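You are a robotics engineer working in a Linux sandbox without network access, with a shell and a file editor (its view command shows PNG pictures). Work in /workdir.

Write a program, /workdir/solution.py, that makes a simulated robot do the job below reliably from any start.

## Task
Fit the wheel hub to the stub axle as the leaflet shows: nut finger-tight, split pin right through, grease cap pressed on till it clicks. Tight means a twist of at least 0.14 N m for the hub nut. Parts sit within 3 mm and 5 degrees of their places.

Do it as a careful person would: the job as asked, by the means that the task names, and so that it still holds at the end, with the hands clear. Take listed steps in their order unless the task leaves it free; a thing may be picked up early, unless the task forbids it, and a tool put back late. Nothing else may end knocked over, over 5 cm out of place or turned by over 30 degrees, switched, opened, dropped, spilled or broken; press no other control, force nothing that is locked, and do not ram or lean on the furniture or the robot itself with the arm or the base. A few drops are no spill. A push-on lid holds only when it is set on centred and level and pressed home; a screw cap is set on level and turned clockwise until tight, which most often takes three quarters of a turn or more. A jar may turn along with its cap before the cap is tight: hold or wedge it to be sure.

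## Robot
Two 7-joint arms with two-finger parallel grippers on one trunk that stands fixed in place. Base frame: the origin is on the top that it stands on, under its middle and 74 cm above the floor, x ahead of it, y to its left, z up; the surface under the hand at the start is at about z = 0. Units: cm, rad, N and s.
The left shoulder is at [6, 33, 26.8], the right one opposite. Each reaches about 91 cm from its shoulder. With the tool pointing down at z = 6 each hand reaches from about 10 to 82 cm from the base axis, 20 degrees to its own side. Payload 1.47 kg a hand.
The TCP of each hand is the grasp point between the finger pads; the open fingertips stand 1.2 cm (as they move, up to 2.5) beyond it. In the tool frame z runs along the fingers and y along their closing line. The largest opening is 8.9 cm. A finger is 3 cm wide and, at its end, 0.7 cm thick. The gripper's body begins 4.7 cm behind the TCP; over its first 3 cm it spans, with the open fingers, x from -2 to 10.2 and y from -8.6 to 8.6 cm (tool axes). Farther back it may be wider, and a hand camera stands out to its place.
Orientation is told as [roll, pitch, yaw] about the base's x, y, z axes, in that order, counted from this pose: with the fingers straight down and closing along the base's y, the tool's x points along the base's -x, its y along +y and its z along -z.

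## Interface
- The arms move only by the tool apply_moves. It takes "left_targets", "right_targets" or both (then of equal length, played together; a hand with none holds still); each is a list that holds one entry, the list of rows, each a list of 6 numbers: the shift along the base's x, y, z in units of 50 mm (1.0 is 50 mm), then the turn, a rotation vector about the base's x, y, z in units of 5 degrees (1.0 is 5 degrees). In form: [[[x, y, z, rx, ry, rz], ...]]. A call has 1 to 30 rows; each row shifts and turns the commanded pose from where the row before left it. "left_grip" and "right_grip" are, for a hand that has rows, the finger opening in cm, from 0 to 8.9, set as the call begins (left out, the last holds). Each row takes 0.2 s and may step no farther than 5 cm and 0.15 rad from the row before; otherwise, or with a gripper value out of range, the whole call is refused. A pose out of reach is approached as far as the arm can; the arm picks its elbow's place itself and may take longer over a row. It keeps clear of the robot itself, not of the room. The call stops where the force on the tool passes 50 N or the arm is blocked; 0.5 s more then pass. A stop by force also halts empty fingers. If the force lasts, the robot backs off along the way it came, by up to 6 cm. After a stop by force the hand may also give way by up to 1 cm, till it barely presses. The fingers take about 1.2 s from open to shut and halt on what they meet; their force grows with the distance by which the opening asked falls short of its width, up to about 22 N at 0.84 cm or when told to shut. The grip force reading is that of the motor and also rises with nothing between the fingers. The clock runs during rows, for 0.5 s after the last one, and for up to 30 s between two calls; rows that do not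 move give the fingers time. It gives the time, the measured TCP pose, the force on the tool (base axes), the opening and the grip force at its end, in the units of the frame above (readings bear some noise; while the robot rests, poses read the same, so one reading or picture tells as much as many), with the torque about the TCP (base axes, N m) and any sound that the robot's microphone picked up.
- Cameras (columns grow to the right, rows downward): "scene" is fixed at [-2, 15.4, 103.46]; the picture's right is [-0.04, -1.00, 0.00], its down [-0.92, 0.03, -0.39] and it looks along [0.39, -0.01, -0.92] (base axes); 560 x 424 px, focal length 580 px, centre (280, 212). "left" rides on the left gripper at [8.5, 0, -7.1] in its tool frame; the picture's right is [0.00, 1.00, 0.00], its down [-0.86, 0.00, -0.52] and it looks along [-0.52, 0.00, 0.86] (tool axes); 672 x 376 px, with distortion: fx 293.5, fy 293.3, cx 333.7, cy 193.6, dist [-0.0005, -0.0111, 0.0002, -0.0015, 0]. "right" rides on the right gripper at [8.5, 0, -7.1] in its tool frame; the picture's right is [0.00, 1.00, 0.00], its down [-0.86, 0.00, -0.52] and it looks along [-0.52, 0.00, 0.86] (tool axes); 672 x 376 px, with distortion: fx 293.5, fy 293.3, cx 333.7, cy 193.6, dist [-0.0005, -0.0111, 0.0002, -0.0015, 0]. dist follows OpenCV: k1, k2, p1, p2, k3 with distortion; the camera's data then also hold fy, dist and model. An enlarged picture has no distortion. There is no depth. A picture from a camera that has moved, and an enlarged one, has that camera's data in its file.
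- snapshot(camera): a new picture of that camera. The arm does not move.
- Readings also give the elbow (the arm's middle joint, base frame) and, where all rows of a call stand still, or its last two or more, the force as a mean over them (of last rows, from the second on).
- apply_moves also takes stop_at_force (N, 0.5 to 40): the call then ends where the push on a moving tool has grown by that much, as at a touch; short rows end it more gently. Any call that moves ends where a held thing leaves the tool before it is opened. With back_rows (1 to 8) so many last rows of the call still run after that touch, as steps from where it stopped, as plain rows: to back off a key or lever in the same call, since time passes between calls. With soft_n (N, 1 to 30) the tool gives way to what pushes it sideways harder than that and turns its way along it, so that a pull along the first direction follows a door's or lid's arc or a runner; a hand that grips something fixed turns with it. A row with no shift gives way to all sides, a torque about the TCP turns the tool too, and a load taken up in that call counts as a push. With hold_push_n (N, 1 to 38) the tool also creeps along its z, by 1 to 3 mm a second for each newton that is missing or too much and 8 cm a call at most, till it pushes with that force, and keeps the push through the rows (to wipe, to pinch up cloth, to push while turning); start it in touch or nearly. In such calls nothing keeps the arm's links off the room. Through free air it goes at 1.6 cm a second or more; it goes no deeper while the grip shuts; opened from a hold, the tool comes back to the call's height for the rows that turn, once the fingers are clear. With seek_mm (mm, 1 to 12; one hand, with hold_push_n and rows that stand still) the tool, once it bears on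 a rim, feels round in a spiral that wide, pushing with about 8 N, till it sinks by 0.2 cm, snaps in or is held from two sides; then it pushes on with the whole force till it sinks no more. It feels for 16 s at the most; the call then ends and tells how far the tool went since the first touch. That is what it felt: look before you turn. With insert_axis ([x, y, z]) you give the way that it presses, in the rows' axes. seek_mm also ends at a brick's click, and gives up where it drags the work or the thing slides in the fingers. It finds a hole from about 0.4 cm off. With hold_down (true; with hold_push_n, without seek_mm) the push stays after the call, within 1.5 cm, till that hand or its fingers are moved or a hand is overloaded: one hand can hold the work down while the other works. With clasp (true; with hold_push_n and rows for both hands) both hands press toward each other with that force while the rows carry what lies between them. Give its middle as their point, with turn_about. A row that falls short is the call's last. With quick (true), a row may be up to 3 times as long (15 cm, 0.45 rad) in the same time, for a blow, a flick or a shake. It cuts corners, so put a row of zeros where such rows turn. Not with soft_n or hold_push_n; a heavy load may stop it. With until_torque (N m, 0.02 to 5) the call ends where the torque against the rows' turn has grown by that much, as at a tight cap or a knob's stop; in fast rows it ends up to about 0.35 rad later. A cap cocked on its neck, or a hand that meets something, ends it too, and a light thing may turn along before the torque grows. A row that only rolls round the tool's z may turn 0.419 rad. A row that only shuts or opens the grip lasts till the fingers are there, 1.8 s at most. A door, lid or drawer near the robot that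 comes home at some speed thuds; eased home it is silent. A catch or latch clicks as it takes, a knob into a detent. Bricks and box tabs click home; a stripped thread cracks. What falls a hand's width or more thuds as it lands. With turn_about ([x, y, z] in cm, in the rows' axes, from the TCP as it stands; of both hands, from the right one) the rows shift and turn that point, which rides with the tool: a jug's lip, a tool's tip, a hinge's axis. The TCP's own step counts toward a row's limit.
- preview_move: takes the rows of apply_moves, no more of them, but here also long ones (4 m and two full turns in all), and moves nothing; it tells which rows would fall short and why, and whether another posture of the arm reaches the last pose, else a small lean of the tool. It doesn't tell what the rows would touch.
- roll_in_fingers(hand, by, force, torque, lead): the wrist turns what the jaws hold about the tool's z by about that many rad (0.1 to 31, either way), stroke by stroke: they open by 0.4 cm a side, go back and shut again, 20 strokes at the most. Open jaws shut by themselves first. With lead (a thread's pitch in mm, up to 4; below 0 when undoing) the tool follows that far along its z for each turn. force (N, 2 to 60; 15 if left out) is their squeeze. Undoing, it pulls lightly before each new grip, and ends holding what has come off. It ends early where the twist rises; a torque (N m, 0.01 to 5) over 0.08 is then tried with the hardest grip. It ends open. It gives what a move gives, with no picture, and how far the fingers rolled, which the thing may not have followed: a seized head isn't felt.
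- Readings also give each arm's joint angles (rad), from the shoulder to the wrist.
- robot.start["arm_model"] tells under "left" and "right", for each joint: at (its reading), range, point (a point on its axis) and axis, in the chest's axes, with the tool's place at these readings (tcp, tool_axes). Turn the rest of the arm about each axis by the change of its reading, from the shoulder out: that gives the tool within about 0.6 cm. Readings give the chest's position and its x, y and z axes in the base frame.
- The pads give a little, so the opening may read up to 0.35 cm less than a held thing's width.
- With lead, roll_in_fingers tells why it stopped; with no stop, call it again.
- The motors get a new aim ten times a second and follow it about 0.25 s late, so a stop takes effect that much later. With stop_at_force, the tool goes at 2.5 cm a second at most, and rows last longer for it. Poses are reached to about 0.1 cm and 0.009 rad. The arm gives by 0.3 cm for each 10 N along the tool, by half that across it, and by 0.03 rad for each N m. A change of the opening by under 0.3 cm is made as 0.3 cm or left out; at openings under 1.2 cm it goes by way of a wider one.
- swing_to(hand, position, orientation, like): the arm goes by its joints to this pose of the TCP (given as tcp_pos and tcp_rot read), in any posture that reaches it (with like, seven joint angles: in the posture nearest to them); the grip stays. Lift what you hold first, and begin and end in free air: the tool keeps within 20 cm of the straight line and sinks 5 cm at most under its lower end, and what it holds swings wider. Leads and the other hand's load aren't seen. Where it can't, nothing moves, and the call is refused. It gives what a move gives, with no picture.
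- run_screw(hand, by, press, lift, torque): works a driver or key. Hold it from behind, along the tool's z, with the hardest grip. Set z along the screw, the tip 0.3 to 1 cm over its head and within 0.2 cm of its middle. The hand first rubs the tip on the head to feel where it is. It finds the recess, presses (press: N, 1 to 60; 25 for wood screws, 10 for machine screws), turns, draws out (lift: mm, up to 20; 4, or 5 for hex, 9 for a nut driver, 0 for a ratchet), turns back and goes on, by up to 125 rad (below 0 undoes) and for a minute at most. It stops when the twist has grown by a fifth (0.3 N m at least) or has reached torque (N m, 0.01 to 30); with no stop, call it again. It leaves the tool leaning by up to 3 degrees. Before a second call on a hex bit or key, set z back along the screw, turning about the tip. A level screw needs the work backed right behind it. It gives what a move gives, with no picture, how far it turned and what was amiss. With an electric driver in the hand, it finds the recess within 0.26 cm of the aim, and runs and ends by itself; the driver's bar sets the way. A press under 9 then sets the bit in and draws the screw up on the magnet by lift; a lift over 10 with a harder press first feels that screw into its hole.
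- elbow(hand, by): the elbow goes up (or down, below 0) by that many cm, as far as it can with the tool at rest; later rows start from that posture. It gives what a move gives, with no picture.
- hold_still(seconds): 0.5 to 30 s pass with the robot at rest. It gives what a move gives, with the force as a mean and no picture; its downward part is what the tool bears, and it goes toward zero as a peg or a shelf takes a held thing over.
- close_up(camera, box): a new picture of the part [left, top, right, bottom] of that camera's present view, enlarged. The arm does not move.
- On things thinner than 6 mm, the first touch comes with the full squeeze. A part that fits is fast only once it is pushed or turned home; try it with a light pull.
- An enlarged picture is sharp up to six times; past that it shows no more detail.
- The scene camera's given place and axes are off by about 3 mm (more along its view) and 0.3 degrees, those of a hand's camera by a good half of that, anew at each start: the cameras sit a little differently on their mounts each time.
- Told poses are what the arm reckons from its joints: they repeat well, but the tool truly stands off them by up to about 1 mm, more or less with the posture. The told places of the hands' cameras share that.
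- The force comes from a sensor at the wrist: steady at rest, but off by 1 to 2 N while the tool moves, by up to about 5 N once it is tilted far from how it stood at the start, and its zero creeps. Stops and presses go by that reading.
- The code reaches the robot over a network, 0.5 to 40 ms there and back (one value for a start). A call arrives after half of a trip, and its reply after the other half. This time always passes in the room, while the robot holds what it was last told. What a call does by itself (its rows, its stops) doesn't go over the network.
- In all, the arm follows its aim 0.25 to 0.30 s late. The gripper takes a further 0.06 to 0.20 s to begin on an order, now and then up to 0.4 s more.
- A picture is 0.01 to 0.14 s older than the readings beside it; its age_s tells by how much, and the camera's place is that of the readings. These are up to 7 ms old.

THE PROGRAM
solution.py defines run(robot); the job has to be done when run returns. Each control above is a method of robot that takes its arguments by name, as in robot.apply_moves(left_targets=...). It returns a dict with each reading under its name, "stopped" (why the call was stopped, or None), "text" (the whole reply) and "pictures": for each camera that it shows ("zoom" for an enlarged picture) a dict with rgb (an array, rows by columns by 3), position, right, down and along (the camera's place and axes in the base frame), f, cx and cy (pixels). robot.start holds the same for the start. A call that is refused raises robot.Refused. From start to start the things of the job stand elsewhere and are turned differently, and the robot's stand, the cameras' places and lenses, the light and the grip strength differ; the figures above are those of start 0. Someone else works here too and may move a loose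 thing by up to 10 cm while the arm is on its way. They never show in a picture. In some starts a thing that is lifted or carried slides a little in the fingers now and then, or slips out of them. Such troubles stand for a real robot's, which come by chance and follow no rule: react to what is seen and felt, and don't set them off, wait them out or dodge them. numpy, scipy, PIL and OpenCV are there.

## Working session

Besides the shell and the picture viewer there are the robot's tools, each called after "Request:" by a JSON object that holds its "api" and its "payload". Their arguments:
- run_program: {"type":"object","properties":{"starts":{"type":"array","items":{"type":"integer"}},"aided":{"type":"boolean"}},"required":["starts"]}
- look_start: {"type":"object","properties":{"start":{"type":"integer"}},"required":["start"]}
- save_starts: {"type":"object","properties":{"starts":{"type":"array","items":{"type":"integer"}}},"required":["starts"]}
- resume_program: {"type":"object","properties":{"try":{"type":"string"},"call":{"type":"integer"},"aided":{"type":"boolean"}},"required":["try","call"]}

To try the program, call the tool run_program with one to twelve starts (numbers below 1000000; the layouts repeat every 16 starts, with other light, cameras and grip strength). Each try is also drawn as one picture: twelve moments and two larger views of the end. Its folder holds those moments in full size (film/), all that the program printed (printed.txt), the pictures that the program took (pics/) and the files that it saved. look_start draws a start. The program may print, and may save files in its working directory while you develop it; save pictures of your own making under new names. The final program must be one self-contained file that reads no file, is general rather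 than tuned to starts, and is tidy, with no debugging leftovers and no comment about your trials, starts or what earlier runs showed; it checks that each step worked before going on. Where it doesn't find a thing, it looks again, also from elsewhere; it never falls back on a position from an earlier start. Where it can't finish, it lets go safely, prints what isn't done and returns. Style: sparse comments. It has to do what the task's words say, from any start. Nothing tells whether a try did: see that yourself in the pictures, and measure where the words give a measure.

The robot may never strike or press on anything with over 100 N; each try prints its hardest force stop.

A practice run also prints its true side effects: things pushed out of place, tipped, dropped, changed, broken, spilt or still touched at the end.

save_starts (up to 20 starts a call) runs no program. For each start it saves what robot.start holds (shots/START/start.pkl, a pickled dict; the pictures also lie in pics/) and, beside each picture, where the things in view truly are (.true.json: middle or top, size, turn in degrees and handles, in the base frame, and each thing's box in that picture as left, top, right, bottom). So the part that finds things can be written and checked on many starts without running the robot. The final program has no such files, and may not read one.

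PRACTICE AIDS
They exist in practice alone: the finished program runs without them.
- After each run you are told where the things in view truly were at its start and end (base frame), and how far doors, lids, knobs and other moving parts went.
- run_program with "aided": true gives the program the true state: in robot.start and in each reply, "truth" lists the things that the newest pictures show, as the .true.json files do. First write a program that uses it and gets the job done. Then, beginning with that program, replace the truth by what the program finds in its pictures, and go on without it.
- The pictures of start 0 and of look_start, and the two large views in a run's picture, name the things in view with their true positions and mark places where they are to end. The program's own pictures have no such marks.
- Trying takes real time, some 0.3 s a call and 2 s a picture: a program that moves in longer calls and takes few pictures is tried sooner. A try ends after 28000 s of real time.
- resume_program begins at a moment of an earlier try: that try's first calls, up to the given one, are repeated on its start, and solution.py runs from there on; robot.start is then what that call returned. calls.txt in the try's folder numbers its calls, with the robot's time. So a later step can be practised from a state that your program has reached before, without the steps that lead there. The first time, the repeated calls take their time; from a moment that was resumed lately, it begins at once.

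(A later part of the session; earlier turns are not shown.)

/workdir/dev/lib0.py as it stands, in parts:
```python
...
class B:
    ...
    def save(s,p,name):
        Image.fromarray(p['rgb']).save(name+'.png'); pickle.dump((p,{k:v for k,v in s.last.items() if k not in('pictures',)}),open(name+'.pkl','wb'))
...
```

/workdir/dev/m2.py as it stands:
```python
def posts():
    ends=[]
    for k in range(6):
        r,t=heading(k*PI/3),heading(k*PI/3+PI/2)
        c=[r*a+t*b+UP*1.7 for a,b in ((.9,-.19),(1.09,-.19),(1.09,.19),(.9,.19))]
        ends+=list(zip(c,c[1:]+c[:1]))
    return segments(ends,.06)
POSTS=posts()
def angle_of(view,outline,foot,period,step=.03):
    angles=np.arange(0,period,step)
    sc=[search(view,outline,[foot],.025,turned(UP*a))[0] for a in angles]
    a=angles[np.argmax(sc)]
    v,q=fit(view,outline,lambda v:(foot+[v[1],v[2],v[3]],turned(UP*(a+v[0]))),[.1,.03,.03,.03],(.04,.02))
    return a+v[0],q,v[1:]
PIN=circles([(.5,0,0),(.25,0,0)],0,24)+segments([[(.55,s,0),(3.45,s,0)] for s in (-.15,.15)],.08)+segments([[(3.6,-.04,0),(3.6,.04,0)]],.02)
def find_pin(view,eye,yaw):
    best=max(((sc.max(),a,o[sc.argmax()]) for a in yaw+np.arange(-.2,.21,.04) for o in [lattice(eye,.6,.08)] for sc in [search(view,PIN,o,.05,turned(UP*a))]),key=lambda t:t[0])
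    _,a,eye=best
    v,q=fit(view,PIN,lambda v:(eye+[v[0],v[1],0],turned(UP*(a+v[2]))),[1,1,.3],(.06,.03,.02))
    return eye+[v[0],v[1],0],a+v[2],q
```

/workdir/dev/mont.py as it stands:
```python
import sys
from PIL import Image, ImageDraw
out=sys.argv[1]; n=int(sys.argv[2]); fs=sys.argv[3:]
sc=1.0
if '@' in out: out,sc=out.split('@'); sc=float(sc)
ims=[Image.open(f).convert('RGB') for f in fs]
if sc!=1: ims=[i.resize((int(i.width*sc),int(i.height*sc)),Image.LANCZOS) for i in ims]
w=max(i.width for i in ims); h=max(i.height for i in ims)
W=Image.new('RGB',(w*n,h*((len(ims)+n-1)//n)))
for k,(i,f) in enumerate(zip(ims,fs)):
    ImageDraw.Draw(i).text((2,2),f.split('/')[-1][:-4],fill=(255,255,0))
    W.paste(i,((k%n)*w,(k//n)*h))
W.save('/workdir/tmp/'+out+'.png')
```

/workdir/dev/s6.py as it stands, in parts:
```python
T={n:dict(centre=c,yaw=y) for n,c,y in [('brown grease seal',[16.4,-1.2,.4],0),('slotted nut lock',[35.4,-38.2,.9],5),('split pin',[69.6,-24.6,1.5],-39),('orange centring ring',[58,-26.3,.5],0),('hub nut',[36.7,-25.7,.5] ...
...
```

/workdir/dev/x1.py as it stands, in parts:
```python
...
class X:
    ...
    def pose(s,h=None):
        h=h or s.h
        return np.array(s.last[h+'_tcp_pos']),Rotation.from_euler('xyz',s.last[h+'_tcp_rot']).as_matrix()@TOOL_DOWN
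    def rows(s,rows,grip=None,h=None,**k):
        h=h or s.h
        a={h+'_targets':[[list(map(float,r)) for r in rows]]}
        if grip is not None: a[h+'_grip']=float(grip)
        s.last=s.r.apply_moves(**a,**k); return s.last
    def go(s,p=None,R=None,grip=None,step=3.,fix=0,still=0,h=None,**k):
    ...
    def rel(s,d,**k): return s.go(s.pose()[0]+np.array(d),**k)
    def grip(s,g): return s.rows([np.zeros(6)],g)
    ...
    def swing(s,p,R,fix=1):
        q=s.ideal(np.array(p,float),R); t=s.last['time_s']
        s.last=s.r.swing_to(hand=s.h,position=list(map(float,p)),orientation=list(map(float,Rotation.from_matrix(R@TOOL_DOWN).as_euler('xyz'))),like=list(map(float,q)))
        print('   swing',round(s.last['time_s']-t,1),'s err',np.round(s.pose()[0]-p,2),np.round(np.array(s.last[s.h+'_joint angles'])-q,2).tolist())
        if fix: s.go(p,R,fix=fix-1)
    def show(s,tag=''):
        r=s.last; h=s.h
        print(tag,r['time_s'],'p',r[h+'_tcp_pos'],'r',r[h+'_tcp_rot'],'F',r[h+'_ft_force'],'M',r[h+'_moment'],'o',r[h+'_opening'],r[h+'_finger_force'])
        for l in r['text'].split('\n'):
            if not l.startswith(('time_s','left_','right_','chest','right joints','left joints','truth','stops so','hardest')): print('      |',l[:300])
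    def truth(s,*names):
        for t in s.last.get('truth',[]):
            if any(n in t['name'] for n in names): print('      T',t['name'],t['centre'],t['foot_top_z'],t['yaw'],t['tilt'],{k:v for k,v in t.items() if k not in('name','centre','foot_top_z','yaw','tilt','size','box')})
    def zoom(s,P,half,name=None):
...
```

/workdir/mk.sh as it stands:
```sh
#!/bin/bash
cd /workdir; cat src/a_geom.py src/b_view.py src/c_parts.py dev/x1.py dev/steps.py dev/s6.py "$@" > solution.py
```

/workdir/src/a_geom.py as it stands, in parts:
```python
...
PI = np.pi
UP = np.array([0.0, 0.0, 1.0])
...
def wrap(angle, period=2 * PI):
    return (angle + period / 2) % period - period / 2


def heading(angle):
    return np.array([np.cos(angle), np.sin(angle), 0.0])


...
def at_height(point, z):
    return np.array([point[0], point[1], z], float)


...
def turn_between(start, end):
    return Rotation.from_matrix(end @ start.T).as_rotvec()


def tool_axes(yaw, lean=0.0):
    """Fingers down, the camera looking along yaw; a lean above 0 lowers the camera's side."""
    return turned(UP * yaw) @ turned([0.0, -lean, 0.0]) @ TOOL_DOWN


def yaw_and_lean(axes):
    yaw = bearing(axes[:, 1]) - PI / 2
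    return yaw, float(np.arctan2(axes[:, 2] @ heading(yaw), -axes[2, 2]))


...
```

View /workdir/tmp/m.png

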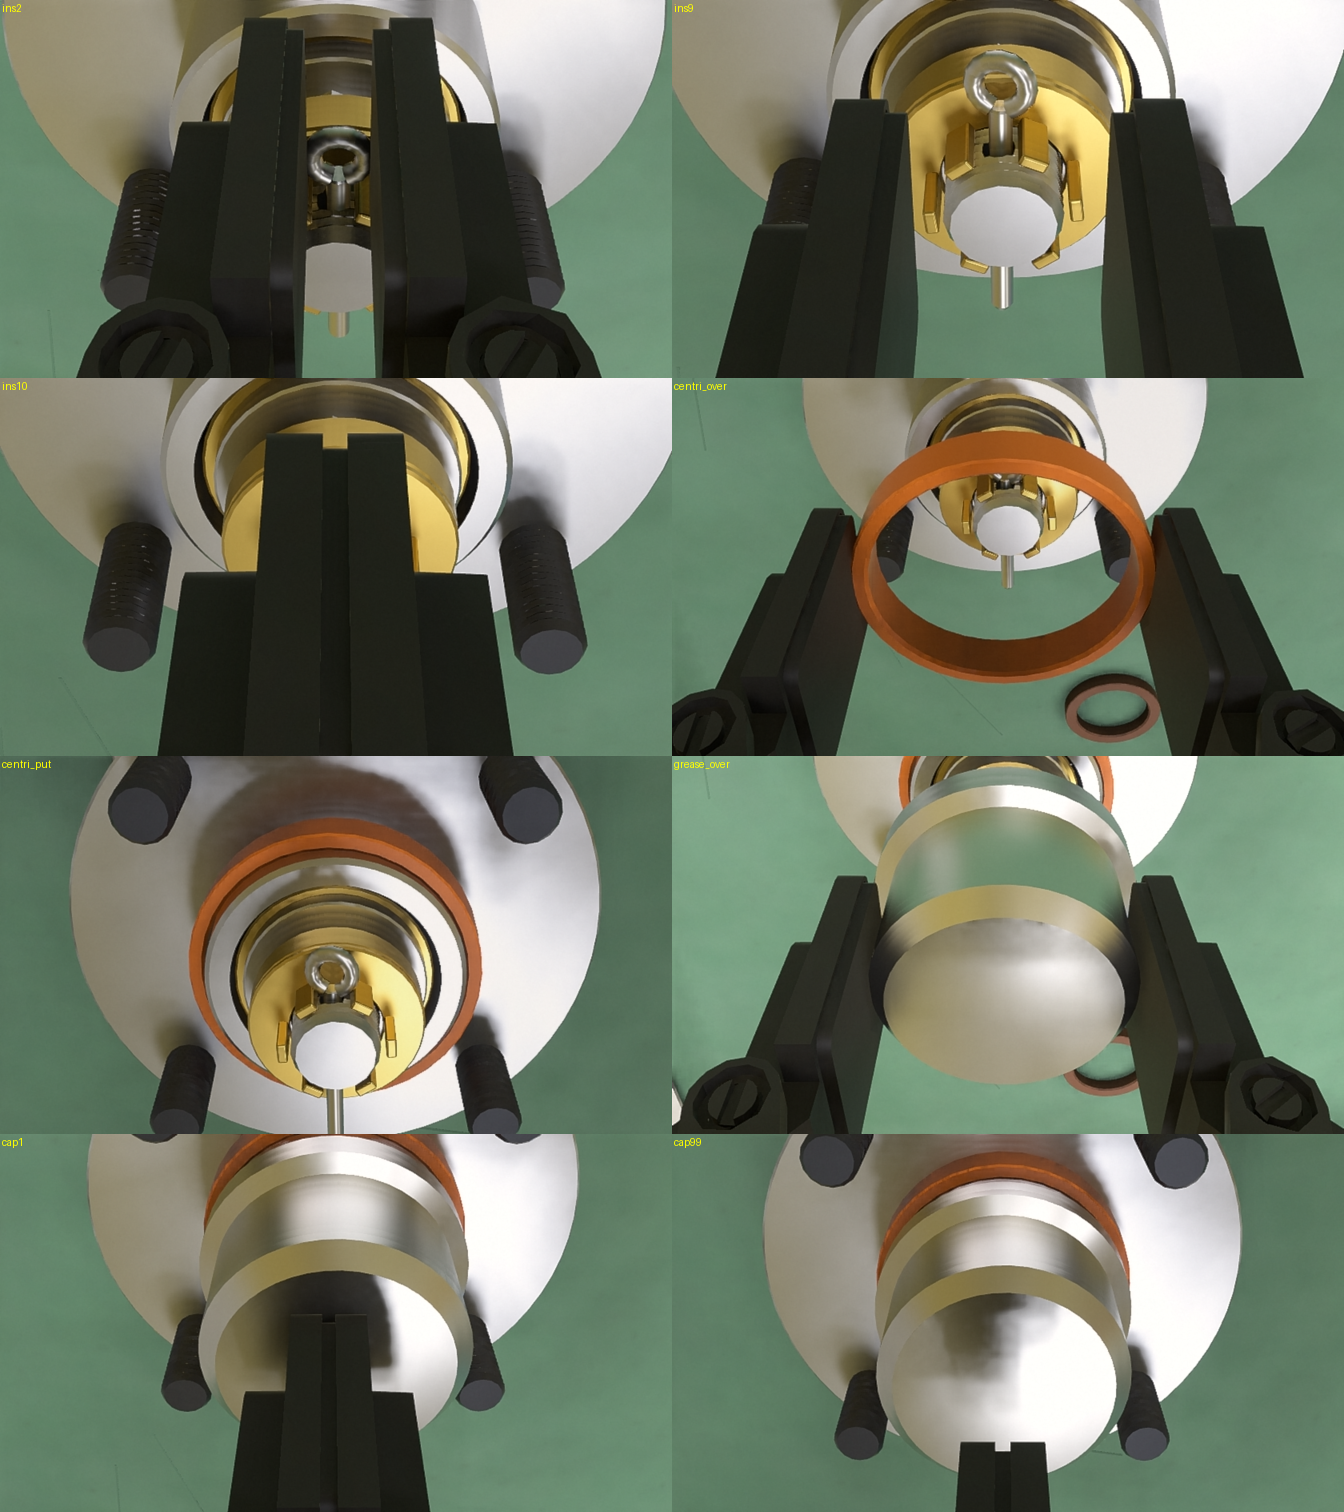

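```bash
cd /workdir; ls runs/002_start14 runs/002_start14/pics pics pics/* tmp | head -120 | tr '\n' ' '
```

```text
pics:  runs/002_start14: calls.txt film film.png pics printed.txt solution.py z0.png z1.png z2.png z3.png z4.png z5.png z6.png z7.png z8.png z9.png  runs/002_start14/pics: 000_left.json 000_left.png 000_right.json 000_right.png 000_scene.json 000_scene.png 002_zoom.json 002_zoom.png 003_zoom.json 003_zoom.png 004_zoom.json 004_zoom.png 005_zoom.json 005_zoom.png 006_zoom.json 006_zoom.png 007_zoom.json 007_zoom.png 008_zoom.json 008_zoom.png 009_zoom.json 009_zoom.png 010_zoom.json 010_zoom.png 011_zoom.json 011_zoom.png  tmp: a.png b.png base.py k1.py k2.py k3.py k4.py leaf.png m.png m1.py m2.py m3.py p1.py p2.py p3.py sc0.png sc1.png sc2.png sc3.png t1.py t2.py t3.py ls: cannot access 'pics/*': No such file or directory
```

```bash
cd /workdir/runs/002_start14; python3 ../../dev/mont.py m 2 z4.png z5.png z6.png z7.png z8.png z9.png
```

```text
(no output)
```

View /workdir/tmp/m.png

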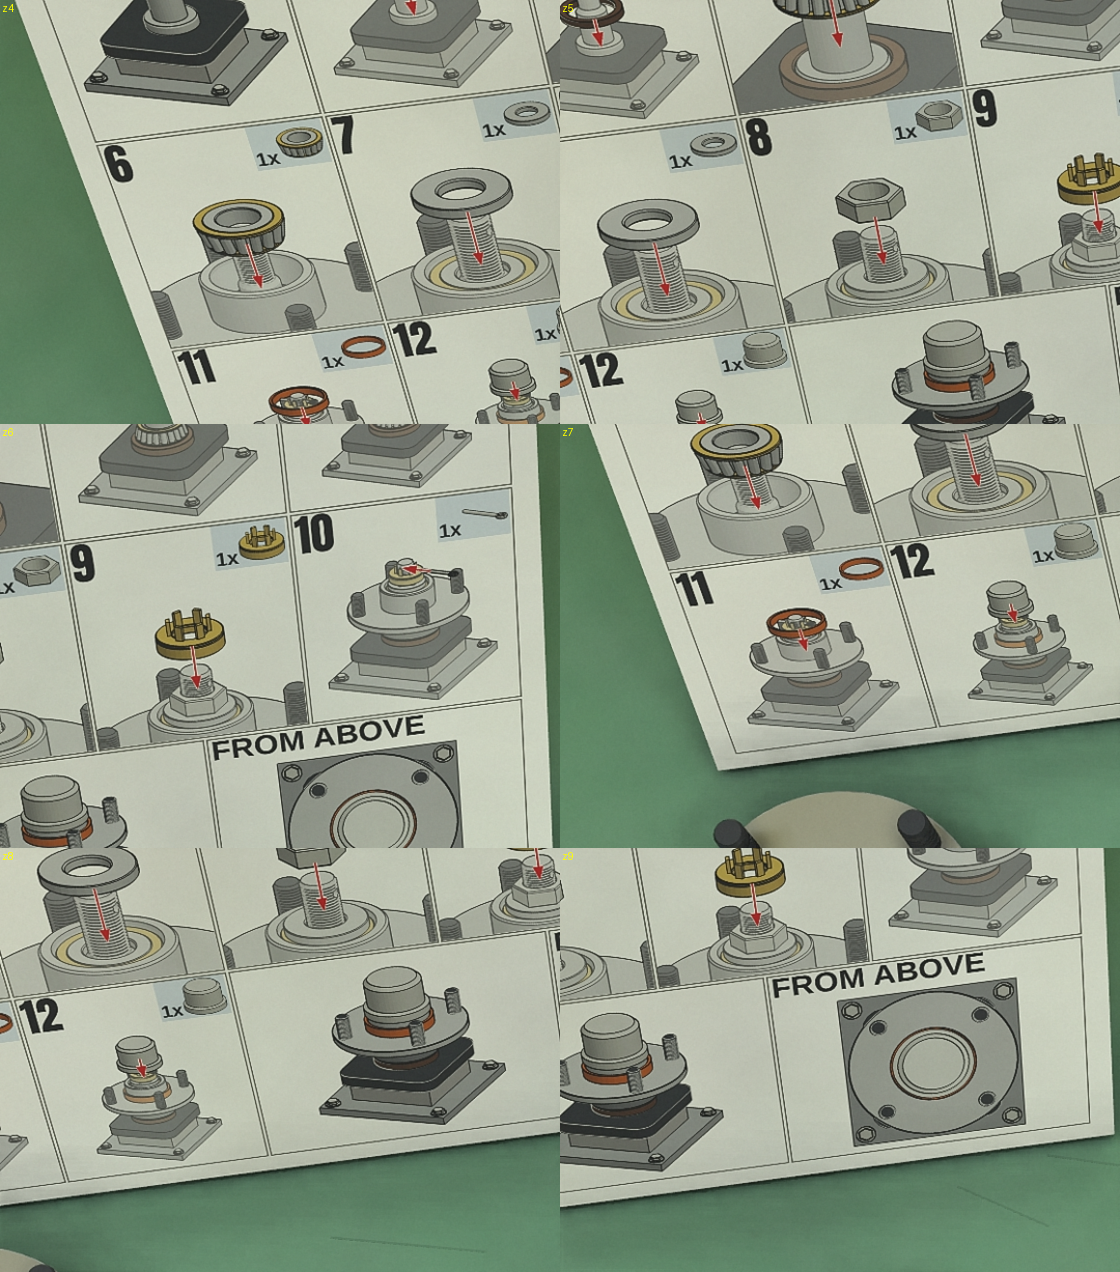

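```bash
cd /workdir && python3 -c "
from PIL import Image
W=Image.new('RGB',(1400,700))
W.paste(Image.open('runs/002_start14/z6.png').crop((365,110,475,220)).resize((700,700),Image.LANCZOS),(0,0))
W.paste(Image.open('runs/002_start14/z7.png').crop((190,160,290,260)).resize((700,700),Image.LANCZOS),(700,0))
W.save('tmp/m.png')"
```

```text
(no output)
```

View /workdir/tmp/m.png

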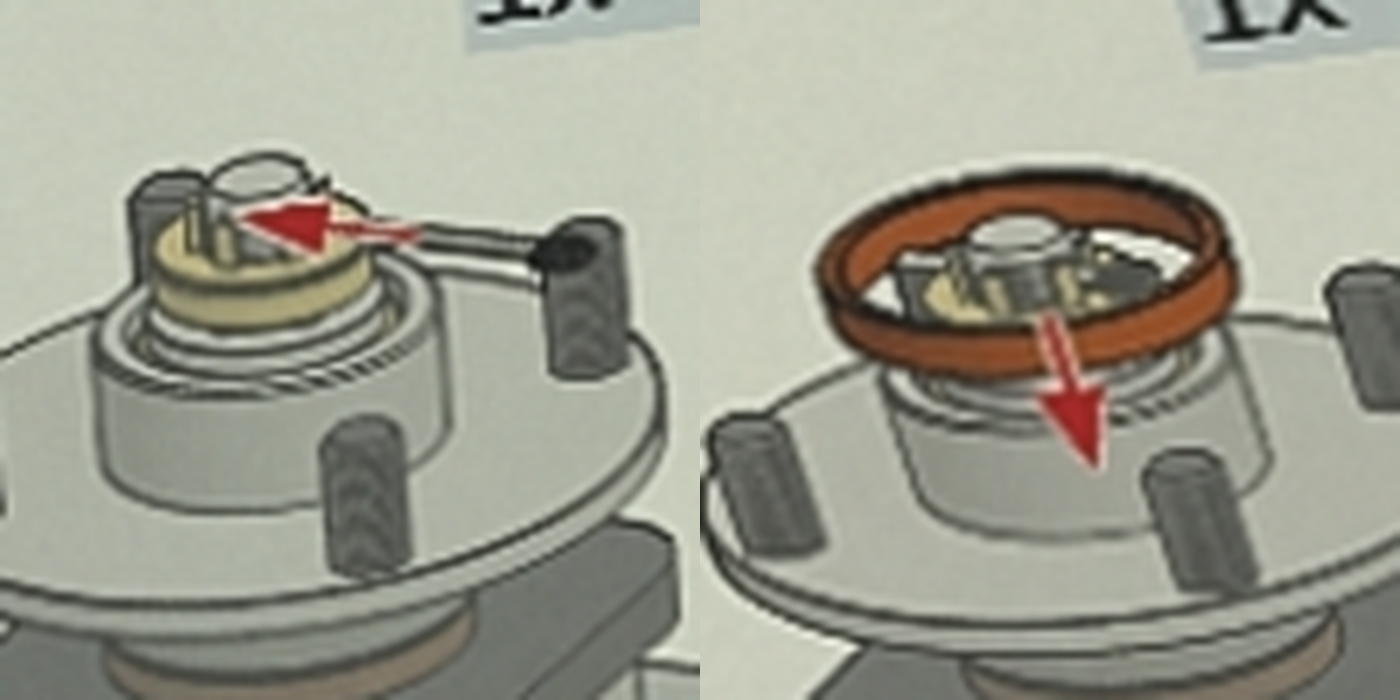

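```bash
cd /workdir && cat > dev/e10.py <<'E'
def run(robot):
    h='right'; b=X(robot,h); b.off=OFF
    eye=np.array([70.765,-25.561,1.43]); yaw=np.radians(140.6)
    R=tool_axes(yaw); G=eye-heading(yaw)*1.35
    b.go(at_height(G,4.6),R,fix=2); b.go(at_height(G,3.4),R,step=.15,stop_at_force=2); b.show('rib')
    b.grip(0); b.show('grip'); 
    b.rel(UP*3); p,R=b.pose(); v=b.zoom(p+R@[-2.6,0,2.55],2.5,'pin3'); b.truth('pin')
    e,a,q=find_pin(v,p+R@[-1.3,0,2.55],yaw); rel=R.T@(e-p); print('in hand',rel,np.degrees(a-yaw_and_lean(R)[0]),q)
    R=tool_axes(ya); u=heading(ya)
    def at(c,z=12.37): return A+u*(c-1.55)+UP*z-R@rel
    b.rel(UP*12); b.swing(at(-3.6)+UP*5,R,fix=0); b.go(at(-3.6),R,fix=3); b.show('before')
    p,Rr=b.pose(); v=b.zoom(p+R@[-3.2,0,2.55],2.5,'pin4'); b.truth('pin')
    e,a,q=find_pin(v,p+Rr@rel,ya); print('in hand',Rr.T@(e-p),np.degrees(a-yaw_and_lean(Rr)[0]),q)
    b.go(at(-1.8),R,step=.15,stop_at_force=5); b.go(at(-.3),R,step=.15,stop_at_force=5)
    for k,(c,z) in enumerate([(.2,12.25),(.12,12.25),(.05,12.25),(-.05,12.25)]):
        b.go(at(c,z),R,step=.1,stop_at_force=3); b.go(at(c,z),R,fix=1); b.show(f'c {c}'); p,Rr=b.pose(); print('    centre',(p+Rr@rel-A)@u+1.55,'z',(p+Rr@rel)[2])
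        b.zoom(A-u*.5+UP*12.4,2.5,f'held{k}'); b.truth('pin')
        b.grip(1.8); b.rows([np.zeros(6)]*5); v=b.zoom(A-u*.5+UP*12.4,2.5,f'free{k}'); b.truth('pin','lock')
        b.grip(0); b.show('regrip')
E
./mk.sh dev/m2.py dev/e10.py
```

```text
(no output)
```

Request:
{"api": "resume_program", "payload": {"try": "013_start6", "call": 188, "aided": true}}

```text
start 6: the program ran to its end; ended at 450 s after 48 calls; force stops 0; side effects: wh pin is still touched; picture: runs/016_start6/film.png
truly, at the start (base frame, cm): brown grease seal middle [17.1, -1.2, 0.4], turned 71.0 degrees; large taper bearing middle [44.1, -20.9, 0.8], turned -22.0 degrees; black bearing spacer middle [25.9, -20.8, 1.1], turned 67.0 degrees; wheel hub middle [30.1, -6.7, 2.7], turned -142.0 degrees; small taper bearing middle [37.8, 0.9, 0.7], turned 130.0 degrees; thrust washer middle [64.8, -20.6, 1.5], turned -39.0 degrees; slotted nut lock middle [35.4, -38.2, 0.9], turned 5.0 degrees; split pin middle [69.6, -24.6, 1.5], turned -39.0 degrees; orange centring ring middle [58.0, -26.3, 0.5], turned -162.0 degrees; hub nut middle [36.7, -25.7, 0.5], turned -160.0 degrees; grease cap middle [48.8, -13.5, 1.9], turned -60.0 degrees; leaflet middle [54.7, 10.0, 13.3], turned -50.0 degrees; ribbed parts rest middle [67.4, -22.7, 0.7], turned -39.0 degrees
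truly, at the end (base frame, cm): brown grease seal middle [16.4, -1.2, 0.4], turned 78.0 degrees; wheel hub middle [36.8, -15.5, 7.8], turned 129.0 degrees; small taper bearing middle [36.8, -15.5, 9.5], turned 155.0 degrees; thrust washer middle [36.8, -15.6, 10.4], turned -35.0 degrees; slotted nut lock middle [36.8, -15.5, 11.9], turned -40.0 degrees; split pin middle [36.6, -15.5, 12.3], turned -42.0 degrees; orange centring ring middle [58.0, -26.3, 0.5], turned -162.0 degrees; hub nut middle [36.8, -15.6, 11.2], turned 163.0 degrees; grease cap middle [48.8, -13.5, 1.9], turned -60.0 degrees; leaflet middle [54.7, 10.0, 13.3], turned -50.0 degrees; ribbed parts rest middle [67.4, -22.8, 0.7], turned -40.0 degrees
0.5, -0.5, 0.8] M [0.07, 0.12, 0.01] o 2.2 0.0
      | stopped in row 7 (right hand): the force on the tool changed by as much as was asked; the commanded pose now lies on the row's line, as far along as the tool got
grip 404.8 p [71.79, -26.41, 4.15] r [0.0, 0.007, 2.452] F [0.7, -0.1, 0.6] M [0.05, 0.12, 0.01] o 0.96 27.8
      T split pin [69.7, -24.7, 4.4] [4.2, 4.6] -39.0 1 {}
in hand [-1.21110061 -0.09588614  2.55062231] 362.2783636456824 0.5688446760177612
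   swing 2.2 s err [-0.03  0.    0.03] [-0.05, -0.0, 0.05, 0.0, 0.02, -0.0, -0.01]
before 414.2 p [40.8, -20.43, 14.9] r [0.002, 0.004, 2.274] F [1.0, -0.3, -0.2] M [0.05, 0.18, 0.01] o 0.96 27.8
      T split pin [39.0, -18.4, 12.4] [12.2, 12.6] -49.0 0 {}
in hand [-1.18007348 -0.02246093  2.55089327] 361.5027686464955 0.6460179686546326
c 0.2 423.6 p [38.4, -17.57, 14.78] r [-0.007, -0.001, 2.266] F [2.7, 1.7, 0.3] M [0.1, 0.11, -0.05] o 0.96 27.8
    centre 0.18912356262451602 z 12.231323756978073
      T split pin [36.6, -15.4, 12.3] [12.1, 12.5] -50.0 1 {}
      T slotted nut lock [36.7, -15.5, 11.9] [11.0, 12.7] -52.0 0 {}
      T split pin [36.6, -15.4, 12.2] [12.0, 12.5] -53.0 11 {}
regrip 427.8 p [38.39, -17.53, 14.92] r [-0.001, 0.002, 2.266] F [1.7, 0.8, 2.3] M [0.05, 0.17, 0.0] o 0.0 21.8
c 0.12 430.3 p [38.45, -17.63, 14.84] r [0.0, 0.0, 2.265] F [0.4, -0.1, 5.8] M [0.15, 0.26, 0.02] o 0.0 22.2
    centre 0.10842447725187077 z 12.28937769411594
      T slotted nut lock [36.7, -15.5, 11.9] [11.0, 12.7] -51.0 0 {}
      T split pin [36.7, -15.4, 12.2] [12.0, 12.5] -52.0 12 {}
regrip 435.1 p [38.45, -17.64, 14.9] r [0.0, 0.0, 2.265] F [1.0, -0.4, 0.0] M [0.07, 0.14, 0.01] o 0.0 23.0
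c 0.05 437.5 p [38.43, -17.66, 14.88] r [0.004, 0.0, 2.267] F [-0.5, 0.7, 4.2] M [0.04, 0.24, 0.03] o 0.0 22.7
    centre 0.09851743193904161 z 12.329014555519416
      T slotted nut lock [36.7, -15.5, 11.9] [11.0, 12.7] -49.0 0 {}
      T split pin [36.7, -15.4, 12.2] [11.9, 12.5] -41.0 15 {}
regrip 442.3 p [38.44, -17.66, 14.93] r [0.004, 0.002, 2.267] F [1.0, -0.4, 0.6] M [0.07, 0.13, 0.01] o 0.0 22.8
c -0.05 444.8 p [38.46, -17.72, 14.84] r [0.0, -0.004, 2.269] F [-0.4, 0.2, 4.2] M [0.16, 0.21, 0.03] o 0.0 22.9
    centre 0.04363825820439815 z 12.294242488594671
      T slotted nut lock [36.8, -15.5, 11.9] [11.0, 12.7] -44.0 0 {}
      T split pin [36.7, -15.5, 12.2] [11.9, 12.5] -40.0 15 {}
regrip 449.8 p [38.49, -17.73, 14.91] r [-0.002, -0.005, 2.269] F [1.1, -0.4, 0.7] M [0.07, 0.14, 0.01] o 0.0 22.2
```

```bash
cd /workdir && cat > dev/e11.py <<'E'
def run(robot):
    h='right'; b=X(robot,h); b.off=OFF
    R=tool_axes(ya)
    b.grip(3.5); b.truth('hub nut')
    Z=11.1+2.72
    b.go(A+UP*Z,R,fix=1)
    q=lambda: b.last['right_joint angles']
    def roll(a,step,lead,**k):
        p,Ra=b.pose(); n=int(np.ceil(abs(a)/step))
        return b.rows([[0,0,lead*a/(2*PI)/5/n,0,0,a/n/np.radians(5)]]*n,**k)
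    total=0
    for i in range(11):
        k=int((q()[6]+2.9)/(PI/3)); print('q',q(),'back',k)
        yaw=yaw_and_lean(b.pose()[1])[0]
        roll(k*PI/3,.41,0,grip=3.5); b.show('back')
        b.go(A+UP*Z,tool_axes(yaw+k*PI/3)); b.grip(0); b.show('grip')
        y0=yaw_and_lean(b.pose()[1])[0]; room=2.9-q()[6]; fast=total<33
        if fast:
            a=min(room,33.1-total); r=roll(-a,.41,.15,until_torque=.12); b.show('turn'); total+=a+wrap(y0-a-yaw_and_lean(b.pose()[1])[0])*-1
        else:
            r=roll(-min(room,2.9),.1,.15,until_torque=.12); b.show('slow'); total+=wrap(y0-yaw_and_lean(b.pose()[1])[0])
        print('total',total)
        if r['stopped']:
            for j in range(5):
                r=roll(-.04,.02,.15); b.show('more')
                if abs(r['right_moment'][2])>.3: break
            b.zoom(A+UP*12,2.5,'end'); b.truth('hub nut'); break
        b.grip(3.5)
        if i in(0,4): b.zoom(A+UP*12,2.5,f'n{i}'); b.truth('hub nut')
    b.grip(3.5); b.zoom(A+UP*12,2.5,'end2'); b.truth('hub')
E
./mk.sh dev/m2.py dev/e11.py
```

```text
(no output)
```

Request:
{"api": "resume_program", "payload": {"try": "011_start6", "call": 151, "aided": true}}

```text
start 6: the program ran to its end; ended at 276 s after 57 calls; force stops 0; side effects: none; picture: runs/017_start6/film.png
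truly, at the start (base frame, cm): brown grease seal middle [17.1, -1.2, 0.4], turned 71.0 degrees; large taper bearing middle [44.1, -20.9, 0.8], turned -22.0 degrees; black bearing spacer middle [25.9, -20.8, 1.1], turned 67.0 degrees; wheel hub middle [30.1, -6.7, 2.7], turned -142.0 degrees; small taper bearing middle [37.8, 0.9, 0.7], turned 130.0 degrees; thrust washer middle [64.8, -20.6, 1.5], turned -39.0 degrees; slotted nut lock middle [35.4, -38.2, 0.9], turned 5.0 degrees; split pin middle [69.6, -24.6, 1.5], turned -39.0 degrees; orange centring ring middle [58.0, -26.3, 0.5], turned -162.0 degrees; hub nut middle [36.7, -25.7, 0.5], turned -160.0 degrees; grease cap middle [48.8, -13.5, 1.9], turned -60.0 degrees; leaflet middle [54.7, 10.0, 13.3], turned -50.0 degrees; ribbed parts rest middle [67.4, -22.7, 0.7], turned -39.0 degrees
truly, at the end (base frame, cm): brown grease seal middle [16.4, -1.2, 0.4], turned 78.0 degrees; wheel hub middle [36.8, -15.5, 7.8], turned 130.0 degrees; small taper bearing middle [36.8, -15.5, 9.5], turned 33.0 degrees; thrust washer middle [36.8, -15.5, 10.4], turned -142.0 degrees; slotted nut lock middle [35.4, -38.2, 0.9], turned 5.0 degrees; orange centring ring middle [58.0, -26.3, 0.5], turned -162.0 degrees; hub nut middle [36.8, -15.6, 11.2], turned -137.0 degrees; grease cap middle [48.8, -13.5, 1.9], turned -60.0 degrees; leaflet middle [54.7, 10.0, 13.3], turned -50.0 degrees; ribbed parts rest middle [67.4, -22.7, 0.7], turned -39.0 degrees
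ck 5
back 235.6 p [36.79, -15.52, 13.66] r [0.002, 0.002, -0.166] F [0.1, -0.4, -0.3] M [0.05, 0.03, 0.01] o 3.52 0.1
grip 237.7 p [36.8, -15.55, 13.9] r [-0.002, -0.007, -0.167] F [0.5, 0.1, 0.0] M [0.12, 0.06, 0.01] o 2.4 27.6
turn 240.9 p [36.84, -15.66, 13.78] r [-0.002, -0.005, 0.873] F [-0.3, -1.3, 2.9] M [0.08, 0.06, 0.02] o 2.4 28.1
total 31.706883156839652
q [0.236, -0.269, 0.281, 2.594, 0.103, 0.805, 2.695] back 5
back 245.2 p [36.83, -15.62, 13.67] r [-0.002, -0.005, -0.162] F [0.0, -0.4, -0.4] M [0.07, 0.03, 0.0] o 3.52 0.1
grip 247.3 p [36.8, -15.55, 13.9] r [-0.002, 0.005, -0.175] F [-0.3, -2.3, -0.2] M [-0.01, 0.1, -0.01] o 2.4 27.2
turn 248.7 p [36.85, -15.55, 13.88] r [-0.003, 0.004, -1.565] F [-1.0, -1.2, 2.5] M [0.06, 0.1, 0.03] o 2.4 27.5
total 33.10311884319268
q [0.719, -0.262, -0.206, 2.587, -0.066, 0.815, -1.011] back 1
back 251.0 p [36.79, -15.55, 13.87] r [0.0, 0.0, -0.515] F [0.2, -0.5, -0.6] M [0.07, 0.05, 0.0] o 3.52 0.1
grip 253.2 p [36.79, -15.57, 13.74] r [-0.002, 0.0, -0.518] F [-0.1, -1.5, -0.5] M [0.07, 0.09, 0.0] o 2.4 27.4
slow 259.5 p [36.84, -15.6, 13.71] r [-0.005, 0.002, 2.859] F [3.5, -3.1, -0.2] M [0.07, 0.03, 0.03] o 2.4 27.4
total 36.0092941502956
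q [0.478, -0.258, 0.033, 2.594, 0.017, 0.801, 0.784] back 3
back 263.3 p [36.86, -15.53, 13.79] r [0.002, -0.002, -0.272] F [0.4, -0.3, -0.3] M [0.05, 0.07, 0.0] o 3.52 0.1
grip 265.8 p [36.77, -15.54, 13.76] r [-0.003, 0.0, -0.29] F [0.5, -0.6, -0.5] M [0.03, 0.12, 0.0] o 2.4 27.9
slow 269.4 p [36.82, -15.56, 13.74] r [-0.003, 0.004, -1.7] F [0.3, -0.6, -0.4] M [0.08, 0.11, -0.14] o 2.4 28.2
      | stopped in row 15 (right hand): the torque grew by the amount asked; the commanded pose is now the measured one
total 37.4192821502916
more 270.4 p [36.82, -15.56, 13.74] r [-0.004, 0.004, -1.726] F [0.7, -1.0, -0.2] M [0.08, 0.11, 0.18] o 2.4 28.3
more 271.4 p [36.82, -15.57, 13.74] r [-0.003, 0.003, -1.763] F [0.7, -0.7, -0.2] M [0.06, 0.1, 0.17] o 2.4 28.1
more 272.4 p [36.82, -15.57, 13.74] r [-0.004, 0.004, -1.801] F [0.3, -0.6, -0.4] M [0.08, 0.05, 0.19] o 2.4 27.6
more 273.3 p [36.82, -15.57, 13.74] r [-0.004, 0.004, -1.848] F [0.9, -0.4, -0.4] M [0.08, 0.13, 0.12] o 2.4 27.6
more 274.3 p [36.82, -15.57, 13.74] r [-0.005, 0.003, -1.883] F [0.7, -0.6, 0.0] M [0.08, 0.09, 0.25] o 2.4 27.7
      T hub nut [36.8, -15.6, 11.2] [10.7, 11.7] -137.0 0 {}
      T wheel hub [36.8, -15.5, 7.8] [5.1, 10.5] 130.0 0 {}
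      T hub nut [36.8, -15.6, 11.2] [10.7, 11.7] -137.0 0 {}
```

```bash
cd /workdir && cut -c1-170 runs/017_start6/printed.txt
```

```text
      T hub nut [36.8, -15.6, 12.1] [11.6, 12.6] -143.0 0 {}
q [0.482, -0.255, 0.038, 2.587, 0.005, 0.812, 1.393] back 4
back 184.7 p [36.77, -15.52, 13.78] r [0.0, 0.003, 0.176] F [0.1, -0.5, -0.2] M [0.07, 0.02, 0.01] o 3.52 0.1
grip 186.8 p [36.89, -15.54, 13.89] r [0.0, 0.002, 0.171] F [0.0, 0.7, -0.4] M [0.05, 0.01, -0.03] o 2.4 27.6
turn 190.6 p [36.9, -15.58, 13.78] r [0.002, -0.005, 0.89] F [0.8, 1.2, 1.7] M [0.28, -0.09, 0.0] o 2.4 27.9
total 5.55182469279208
      T hub nut [36.8, -15.6, 12.0] [11.5, 12.5] -99.0 0 {}
q [0.309, -0.258, 0.208, 2.588, 0.07, 0.812, 2.712] back 5
back 195.1 p [36.84, -15.59, 13.65] r [0.0, 0.0, -0.152] F [0.1, -0.3, -0.1] M [0.05, 0.04, 0.02] o 3.48 0.1
grip 197.3 p [36.74, -15.57, 13.89] r [0.0, 0.002, -0.157] F [-2.8, 0.5, 0.2] M [0.08, -0.01, -0.01] o 2.4 28.2
turn 200.4 p [36.81, -15.66, 13.77] r [0.004, -0.003, 0.89] F [1.7, -4.0, 0.0] M [0.07, 0.02, 0.02] o 2.4 27.8
total 10.775651385658495
q [0.3, -0.264, 0.215, 2.59, 0.082, 0.81, 2.695] back 5
back 204.8 p [36.74, -15.59, 13.79] r [0.005, 0.0, -0.148] F [0.1, -0.3, -0.2] M [0.05, 0.03, 0.0] o 3.52 0.1
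grip 206.9 p [36.83, -15.56, 13.76] r [-0.005, 0.004, -0.152] F [-0.1, -2.9, 0.0] M [0.02, 0.05, 0.0] o 2.4 28.0
turn 210.1 p [36.86, -15.58, 13.67] r [0.0, 0.002, 0.893] F [-1.2, -3.9, 1.0] M [0.08, 0.03, 0.03] o 2.4 27.2
total 16.015446078365578
q [0.3, -0.258, 0.213, 2.588, 0.073, 0.808, 2.702] back 5
back 214.8 p [36.83, -15.5, 13.62] r [-0.003, -0.002, -0.15] F [0.1, -0.5, 0.0] M [0.07, 0.02, 0.01] o 3.52 0.0
grip 216.7 p [36.8, -15.55, 13.83] r [0.0, 0.005, -0.154] F [0.4, 0.3, -0.1] M [0.11, 0.06, 0.0] o 2.4 27.7
turn 220.7 p [36.84, -15.63, 13.73] r [0.0, 0.002, 0.869] F [1.4, -4.0, 0.1] M [0.04, 0.04, 0.04] o 2.4 27.9
total 21.253260771185992
q [0.284, -0.26, 0.232, 2.587, 0.082, 0.812, 2.717] back 5
back 225.0 p [36.84, -15.54, 13.73] r [0.002, 0.004, -0.162] F [0.3, 0.0, -0.1] M [0.0, 0.06, 0.0] o 3.52 0.1
grip 227.2 p [36.81, -15.58, 13.82] r [-0.002, -0.005, -0.176] F [0.3, -0.9, -0.2] M [0.09, 0.05, 0.0] o 2.4 28.1
turn 231.1 p [36.84, -15.63, 13.73] r [-0.003, -0.007, 0.878] F [3.8, -1.7, -0.4] M [0.08, 0.07, 0.02] o 2.4 28.1
total 26.480064464086574
      T hub nut [36.8, -15.6, 11.5] [11.0, 12.0] 140.0 0 {}
q [0.283, -0.269, 0.234, 2.597, 0.086, 0.801, 2.714] back 5
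back 235.6 p [36.79, -15.52, 13.66] r [0.002, 0.002, -0.166] F [0.1, -0.4, -0.3] M [0.05, 0.03, 0.01] o 3.52 0.1
grip 237.7 p [36.8, -15.55, 13.9] r [-0.002, -0.007, -0.167] F [0.5, 0.1, 0.0] M [0.12, 0.06, 0.01] o 2.4 27.6
turn 240.9 p [36.84, -15.66, 13.78] r [-0.002, -0.005, 0.873] F [-0.3, -1.3, 2.9] M [0.08, 0.06, 0.02] o 2.4 28.1
total 31.706883156839652
q [0.236, -0.269, 0.281, 2.594, 0.103, 0.805, 2.695] back 5
back 245.2 p [36.83, -15.62, 13.67] r [-0.002, -0.005, -0.162] F [0.0, -0.4, -0.4] M [0.07, 0.03, 0.0] o 3.52 0.1
grip 247.3 p [36.8, -15.55, 13.9] r [-0.002, 0.005, -0.175] F [-0.3, -2.3, -0.2] M [-0.01, 0.1, -0.01] o 2.4 27.2
turn 248.7 p [36.85, -15.55, 13.88] r [-0.003, 0.004, -1.565] F [-1.0, -1.2, 2.5] M [0.06, 0.1, 0.03] o 2.4 27.5
total 33.10311884319268
q [0.719, -0.262, -0.206, 2.587, -0.066, 0.815, -1.011] back 1
back 251.0 p [36.79, -15.55, 13.87] r [0.0, 0.0, -0.515] F [0.2, -0.5, -0.6] M [0.07, 0.05, 0.0] o 3.52 0.1
grip 253.2 p [36.79, -15.57, 13.74] r [-0.002, 0.0, -0.518] F [-0.1, -1.5, -0.5] M [0.07, 0.09, 0.0] o 2.4 27.4
slow 259.5 p [36.84, -15.6, 13.71] r [-0.005, 0.002, 2.859] F [3.5, -3.1, -0.2] M [0.07, 0.03, 0.03] o 2.4 27.4
total 36.0092941502956
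q [0.478, -0.258, 0.033, 2.594, 0.017, 0.801, 0.784] back 3
back 263.3 p [36.86, -15.53, 13.79] r [0.002, -0.002, -0.272] F [0.4, -0.3, -0.3] M [0.05, 0.07, 0.0] o 3.52 0.1
grip 265.8 p [36.77, -15.54, 13.76] r [-0.003, 0.0, -0.29] F [0.5, -0.6, -0.5] M [0.03, 0.12, 0.0] o 2.4 27.9
slow 269.4 p [36.82, -15.56, 13.74] r [-0.003, 0.004, -1.7] F [0.3, -0.6, -0.4] M [0.08, 0.11, -0.14] o 2.4 28.2
      | stopped in row 15 (right hand): the torque grew by the amount asked; the commanded pose is now the measured one
total 37.4192821502916
more 270.4 p [36.82, -15.56, 13.74] r [-0.004, 0.004, -1.726] F [0.7, -1.0, -0.2] M [0.08, 0.11, 0.18] o 2.4 28.3
more 271.4 p [36.82, -15.57, 13.74] r [-0.003, 0.003, -1.763] F [0.7, -0.7, -0.2] M [0.06, 0.1, 0.17] o 2.4 28.1
more 272.4 p [36.82, -15.57, 13.74] r [-0.004, 0.004, -1.801] F [0.3, -0.6, -0.4] M [0.08, 0.05, 0.19] o 2.4 27.6
more 273.3 p [36.82, -15.57, 13.74] r [-0.004, 0.004, -1.848] F [0.9, -0.4, -0.4] M [0.08, 0.13, 0.12] o 2.4 27.6
more 274.3 p [36.82, -15.57, 13.74] r [-0.005, 0.003, -1.883] F [0.7, -0.6, 0.0] M [0.08, 0.09, 0.25] o 2.4 27.7
      T hub nut [36.8, -15.6, 11.2] [10.7, 11.7] -137.0 0 {}
      T wheel hub [36.8, -15.5, 7.8] [5.1, 10.5] 130.0 0 {}
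      T hub nut [36.8, -15.6, 11.2] [10.7, 11.7] -137.0 0 {}
```

```bash
cd /workdir && tail -12 runs/017_start6/calls.txt; cat > dev/e12.py <<'E'
def run(robot):
    h='right'; b=X(robot,h); b.off=OFF
    for i in range(14):
        r=b.rows([[0,0,0,0,0,-.05/np.radians(5)]]*2+[np.zeros(6)]*3)
        m=[r['right_moment'][2]]+[b.rows([np.zeros(6)])['right_moment'][2] for _ in range(2)]
        print(round(np.degrees(r['right_tcp_rot'][2]),1),m,r['right_opening'],r['right_ft_force'],r.get('heard'))
        if i==0: print(r['text'][:1200])
        if i%3==2: b.zoom(A+UP*12,2.5); b.truth('hub nut','washer')
        if min(m)>.45: break
    b.grip(3.5); b.zoom(A+UP*12,2.5,'end2'); b.truth('hub')
E
./mk.sh dev/m2.py dev/e12.py
```

```text
197 263.3 s apply_moves
198 264.0 s apply_moves
199 265.8 s apply_moves
200 269.4 s apply_moves
201 270.4 s apply_moves
202 271.4 s apply_moves
203 272.4 s apply_moves
204 273.3 s apply_moves
205 274.3 s apply_moves
206 274.3 s close_up
207 275.6 s apply_moves
208 275.6 s close_up
```

Request:
{"api": "resume_program", "payload": {"try": "017_start6", "call": 200, "aided": true}}

```text
start 6: the program ran to its end; ended at 314 s after 48 calls; force stops 0; side effects: none; picture: runs/018_start6/film.png
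truly, at the start (base frame, cm): brown grease seal middle [17.1, -1.2, 0.4], turned 71.0 degrees; large taper bearing middle [44.1, -20.9, 0.8], turned -22.0 degrees; black bearing spacer middle [25.9, -20.8, 1.1], turned 67.0 degrees; wheel hub middle [30.1, -6.7, 2.7], turned -142.0 degrees; small taper bearing middle [37.8, 0.9, 0.7], turned 130.0 degrees; thrust washer middle [64.8, -20.6, 1.5], turned -39.0 degrees; slotted nut lock middle [35.4, -38.2, 0.9], turned 5.0 degrees; split pin middle [69.6, -24.6, 1.5], turned -39.0 degrees; orange centring ring middle [58.0, -26.3, 0.5], turned -162.0 degrees; hub nut middle [36.7, -25.7, 0.5], turned -160.0 degrees; grease cap middle [48.8, -13.5, 1.9], turned -60.0 degrees; leaflet middle [54.7, 10.0, 13.3], turned -50.0 degrees; ribbed parts rest middle [67.4, -22.7, 0.7], turned -39.0 degrees
truly, at the end (base frame, cm): brown grease seal middle [16.4, -1.2, 0.4], turned 78.0 degrees; wheel hub middle [36.8, -15.5, 7.8], turned 130.0 degrees; small taper bearing middle [36.8, -15.5, 9.5], turned 33.0 degrees; thrust washer middle [36.8, -15.5, 10.4], turned -142.0 degrees; slotted nut lock middle [35.4, -38.2, 0.9], turned 5.0 degrees; orange centring ring middle [58.0, -26.3, 0.5], turned -162.0 degrees; hub nut middle [36.8, -15.6, 11.2], turned -143.0 degrees; grease cap middle [48.8, -13.5, 1.9], turned -60.0 degrees; leaflet middle [54.7, 10.0, 13.3], turned -50.0 degrees; ribbed parts rest middle [67.4, -22.7, 0.7], turned -39.0 degrees
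-102.3 [0.17, 0.16, 0.16] 2.4 [0.3, -0.8, -0.3] None
time_s: 271.0
left_tcp_pos: [24.8, 16.46, 59.97]
left_tcp_rot: [0.0, 0.0, 0.0]
left_ft_force: [0.7, -0.3, -0.1]
left_mean force: [0.74, -0.31, -0.09]
left_moment: [0.05, 0.1, 0.0]
left_opening: 8.88
left_finger_force: 0.0
left_joint angles: [0.518, -0.295, 0.119, 1.148, 0.045, 2.285, -2.48]
left_elbow: [2.61, 34.19, 56.4]
right_tcp_pos: [36.83, -15.58, 13.76]
right_tcp_rot: [-0.003, 0.004, -1.785]
right_ft_force: [0.3, -0.8, -0.3]
right_mean force: [0.53, -0.9, -0.16]
right_moment: [0.08, 0.04, 0.17]
right_opening: 2.4
right_finger_force: 28.1
right_joint angles: [0.667, -0.257, -0.155, 2.588, -0.047, 0.81, -0.808]
right_elbow: [4.62, -35.1, 56.52]
right joints allow a turn about the tool's z of: [4.014, -2.967]
chest position: [0.01, 0.0, 26.81]
chest axes: [[1.0, 0.0, 0.0], [0.0, 1.0, 0.0], [0.0, 0.0, 1.0]]
-107.8 [0.23, 0.22, 0.26] 2.4 [0.7, -0.6, -0.1] None
-113.5 [0.25, 0.23, 0.26] 2.4 [0.6, -1.0, -0.3] None
      T thrust washer [36.8, -15.5, 10.4] [10.2, 10.7] -142.0 0 {}
      T hub nut [36.8, -15.6, 11.2] [10.7, 11.7] -143.0 0 {}
-118.8 [0.53, 0.51, 0.45] 2.52 [1.0, -0.9, -0.5] None
-124.9 [0.42, 0.41, 0.37] 2.64 [0.8, -0.7, 0.1] None
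-130.4 [0.33, 0.31, 0.33] 2.68 [1.4, -0.4, -0.5] None
      T thrust washer [36.8, -15.5, 10.4] [10.2, 10.7] -142.0 0 {}
      T hub nut [36.8, -15.6, 11.2] [10.7, 11.7] -143.0 0 {}
-136.7 [0.21, 0.2, 0.18] 2.76 [0.8, -0.4, 0.0] None
-142.4 [0.23, 0.22, 0.22] 2.76 [3.4, -1.4, -0.4] None
-148.1 [0.14, 0.15, 0.15] 2.76 [3.2, -1.1, -0.5] None
      T thrust washer [36.8, -15.5, 10.4] [10.2, 10.7] -142.0 0 {}
      T hub nut [36.8, -15.6, 11.2] [10.7, 11.7] -143.0 0 {}
-153.8 [0.02, 0.02, 0.02] 2.72 [0.7, 0.0, -0.3] None
-159.7 [-0.04, -0.07, -0.08] 2.64 [0.7, -0.3, 0.0] None
-165.8 [-0.12, -0.13, -0.15] 2.56 [2.8, -2.4, -0.4] None
      T thrust washer [36.8, -15.5, 10.4] [10.2, 10.7] -142.0 0 {}
      T hub nut [36.8, -15.6, 11.2] [10.7, 11.7] -143.0 0 {}
-171.6 [-0.2, -0.21, -0.18] 2.44 [0.3, -0.3, -0.1] None
-176.2 [0.56, 0.46, 0.45] 2.48 [0.8, -1.2, 0.1] None
      T wheel hub [36.8, -15.5, 7.8] [5.1, 10.5] 130.0 0 {}
      T hub nut [36.8, -15.6, 11.2] [10.7, 11.7] -143.0 0 {}
```

```bash
cd /workdir && cut -c1-170 runs/018_start6/printed.txt | head -24
```

```text
-102.3 [0.17, 0.16, 0.16] 2.4 [0.3, -0.8, -0.3] None
time_s: 271.0
left_tcp_pos: [24.8, 16.46, 59.97]
left_tcp_rot: [0.0, 0.0, 0.0]
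left_ft_force: [0.7, -0.3, -0.1]
left_mean force: [0.74, -0.31, -0.09]
left_moment: [0.05, 0.1, 0.0]
left_opening: 8.88
left_finger_force: 0.0
left_joint angles: [0.518, -0.295, 0.119, 1.148, 0.045, 2.285, -2.48]
left_elbow: [2.61, 34.19, 56.4]
right_tcp_pos: [36.83, -15.58, 13.76]
right_tcp_rot: [-0.003, 0.004, -1.785]
right_ft_force: [0.3, -0.8, -0.3]
right_mean force: [0.53, -0.9, -0.16]
right_moment: [0.08, 0.04, 0.17]
right_opening: 2.4
right_finger_force: 28.1
right_joint angles: [0.667, -0.257, -0.155, 2.588, -0.047, 0.81, -0.808]
right_elbow: [4.62, -35.1, 56.52]
right joints allow a turn about the tool's z of: [4.014, -2.967]
chest position: [0.01, 0.0, 26.81]
chest axes: [[1.0, 0.0, 0.0], [0.0, 1.0, 0.0], [0.0, 0.0, 1.0]]
-107.8 [0.23, 0.22, 0.26] 2.4 [0.7, -0.6, -0.1] None
```

```bash
cd /workdir && cat > dev/e13.py <<'E'
def run(robot):
    h='right'; b=X(robot,h); b.off=OFF
    R=tool_axes(ya); P=A+UP*20
    b.go(P,R); b.swing(P,R,fix=0); cmd=P.copy()
    def step(d,n=1,still=0,**k):
        nonlocal cmd
        d=np.array(d,float); t=b.last['time_s']; b.rows([np.r_[d/5/n,0,0,0]]*n+[np.zeros(6)]*still,**k); cmd=cmd+d
        p,Rm=b.pose(); print(d,n,still,k,'err',np.round(p-cmd,2),np.round(turn_between(R,Rm)*1000).astype(int),round(b.last['time_s']-t,1))
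    step([0,0,0]); step([0,0,0],5)
    for d in ([.03,0,0],[.03,0,0],[.03,0,0],[-.03,0,0],[-.03,0,0],[0,.05,0],[0,.05,0],[0,-.05,0],[0,0,.05],[0,0,-.05],[0,0,-.05]): step(d)
    for i in range(3): step([0,0,3]); step([0,0,0],3); step([0,0,-3]); step([0,0,0],3)
    for i in range(3): step([0,0,3],8); step([0,0,-3],8)
    for i in range(2): step([0,0,2],6,stop_at_force=10); step([0,0,-2],6,stop_at_force=10)
    for i in range(2): step([3,0,0],3); step([-3,0,0],3)
    b.last=robot.hold_still(seconds=3); print(b.pose()[0]-cmd)
    for i in range(6):
        step(P-b.pose()[0])
E
./mk.sh dev/m2.py dev/e13.py
```

```text
(no output)
```

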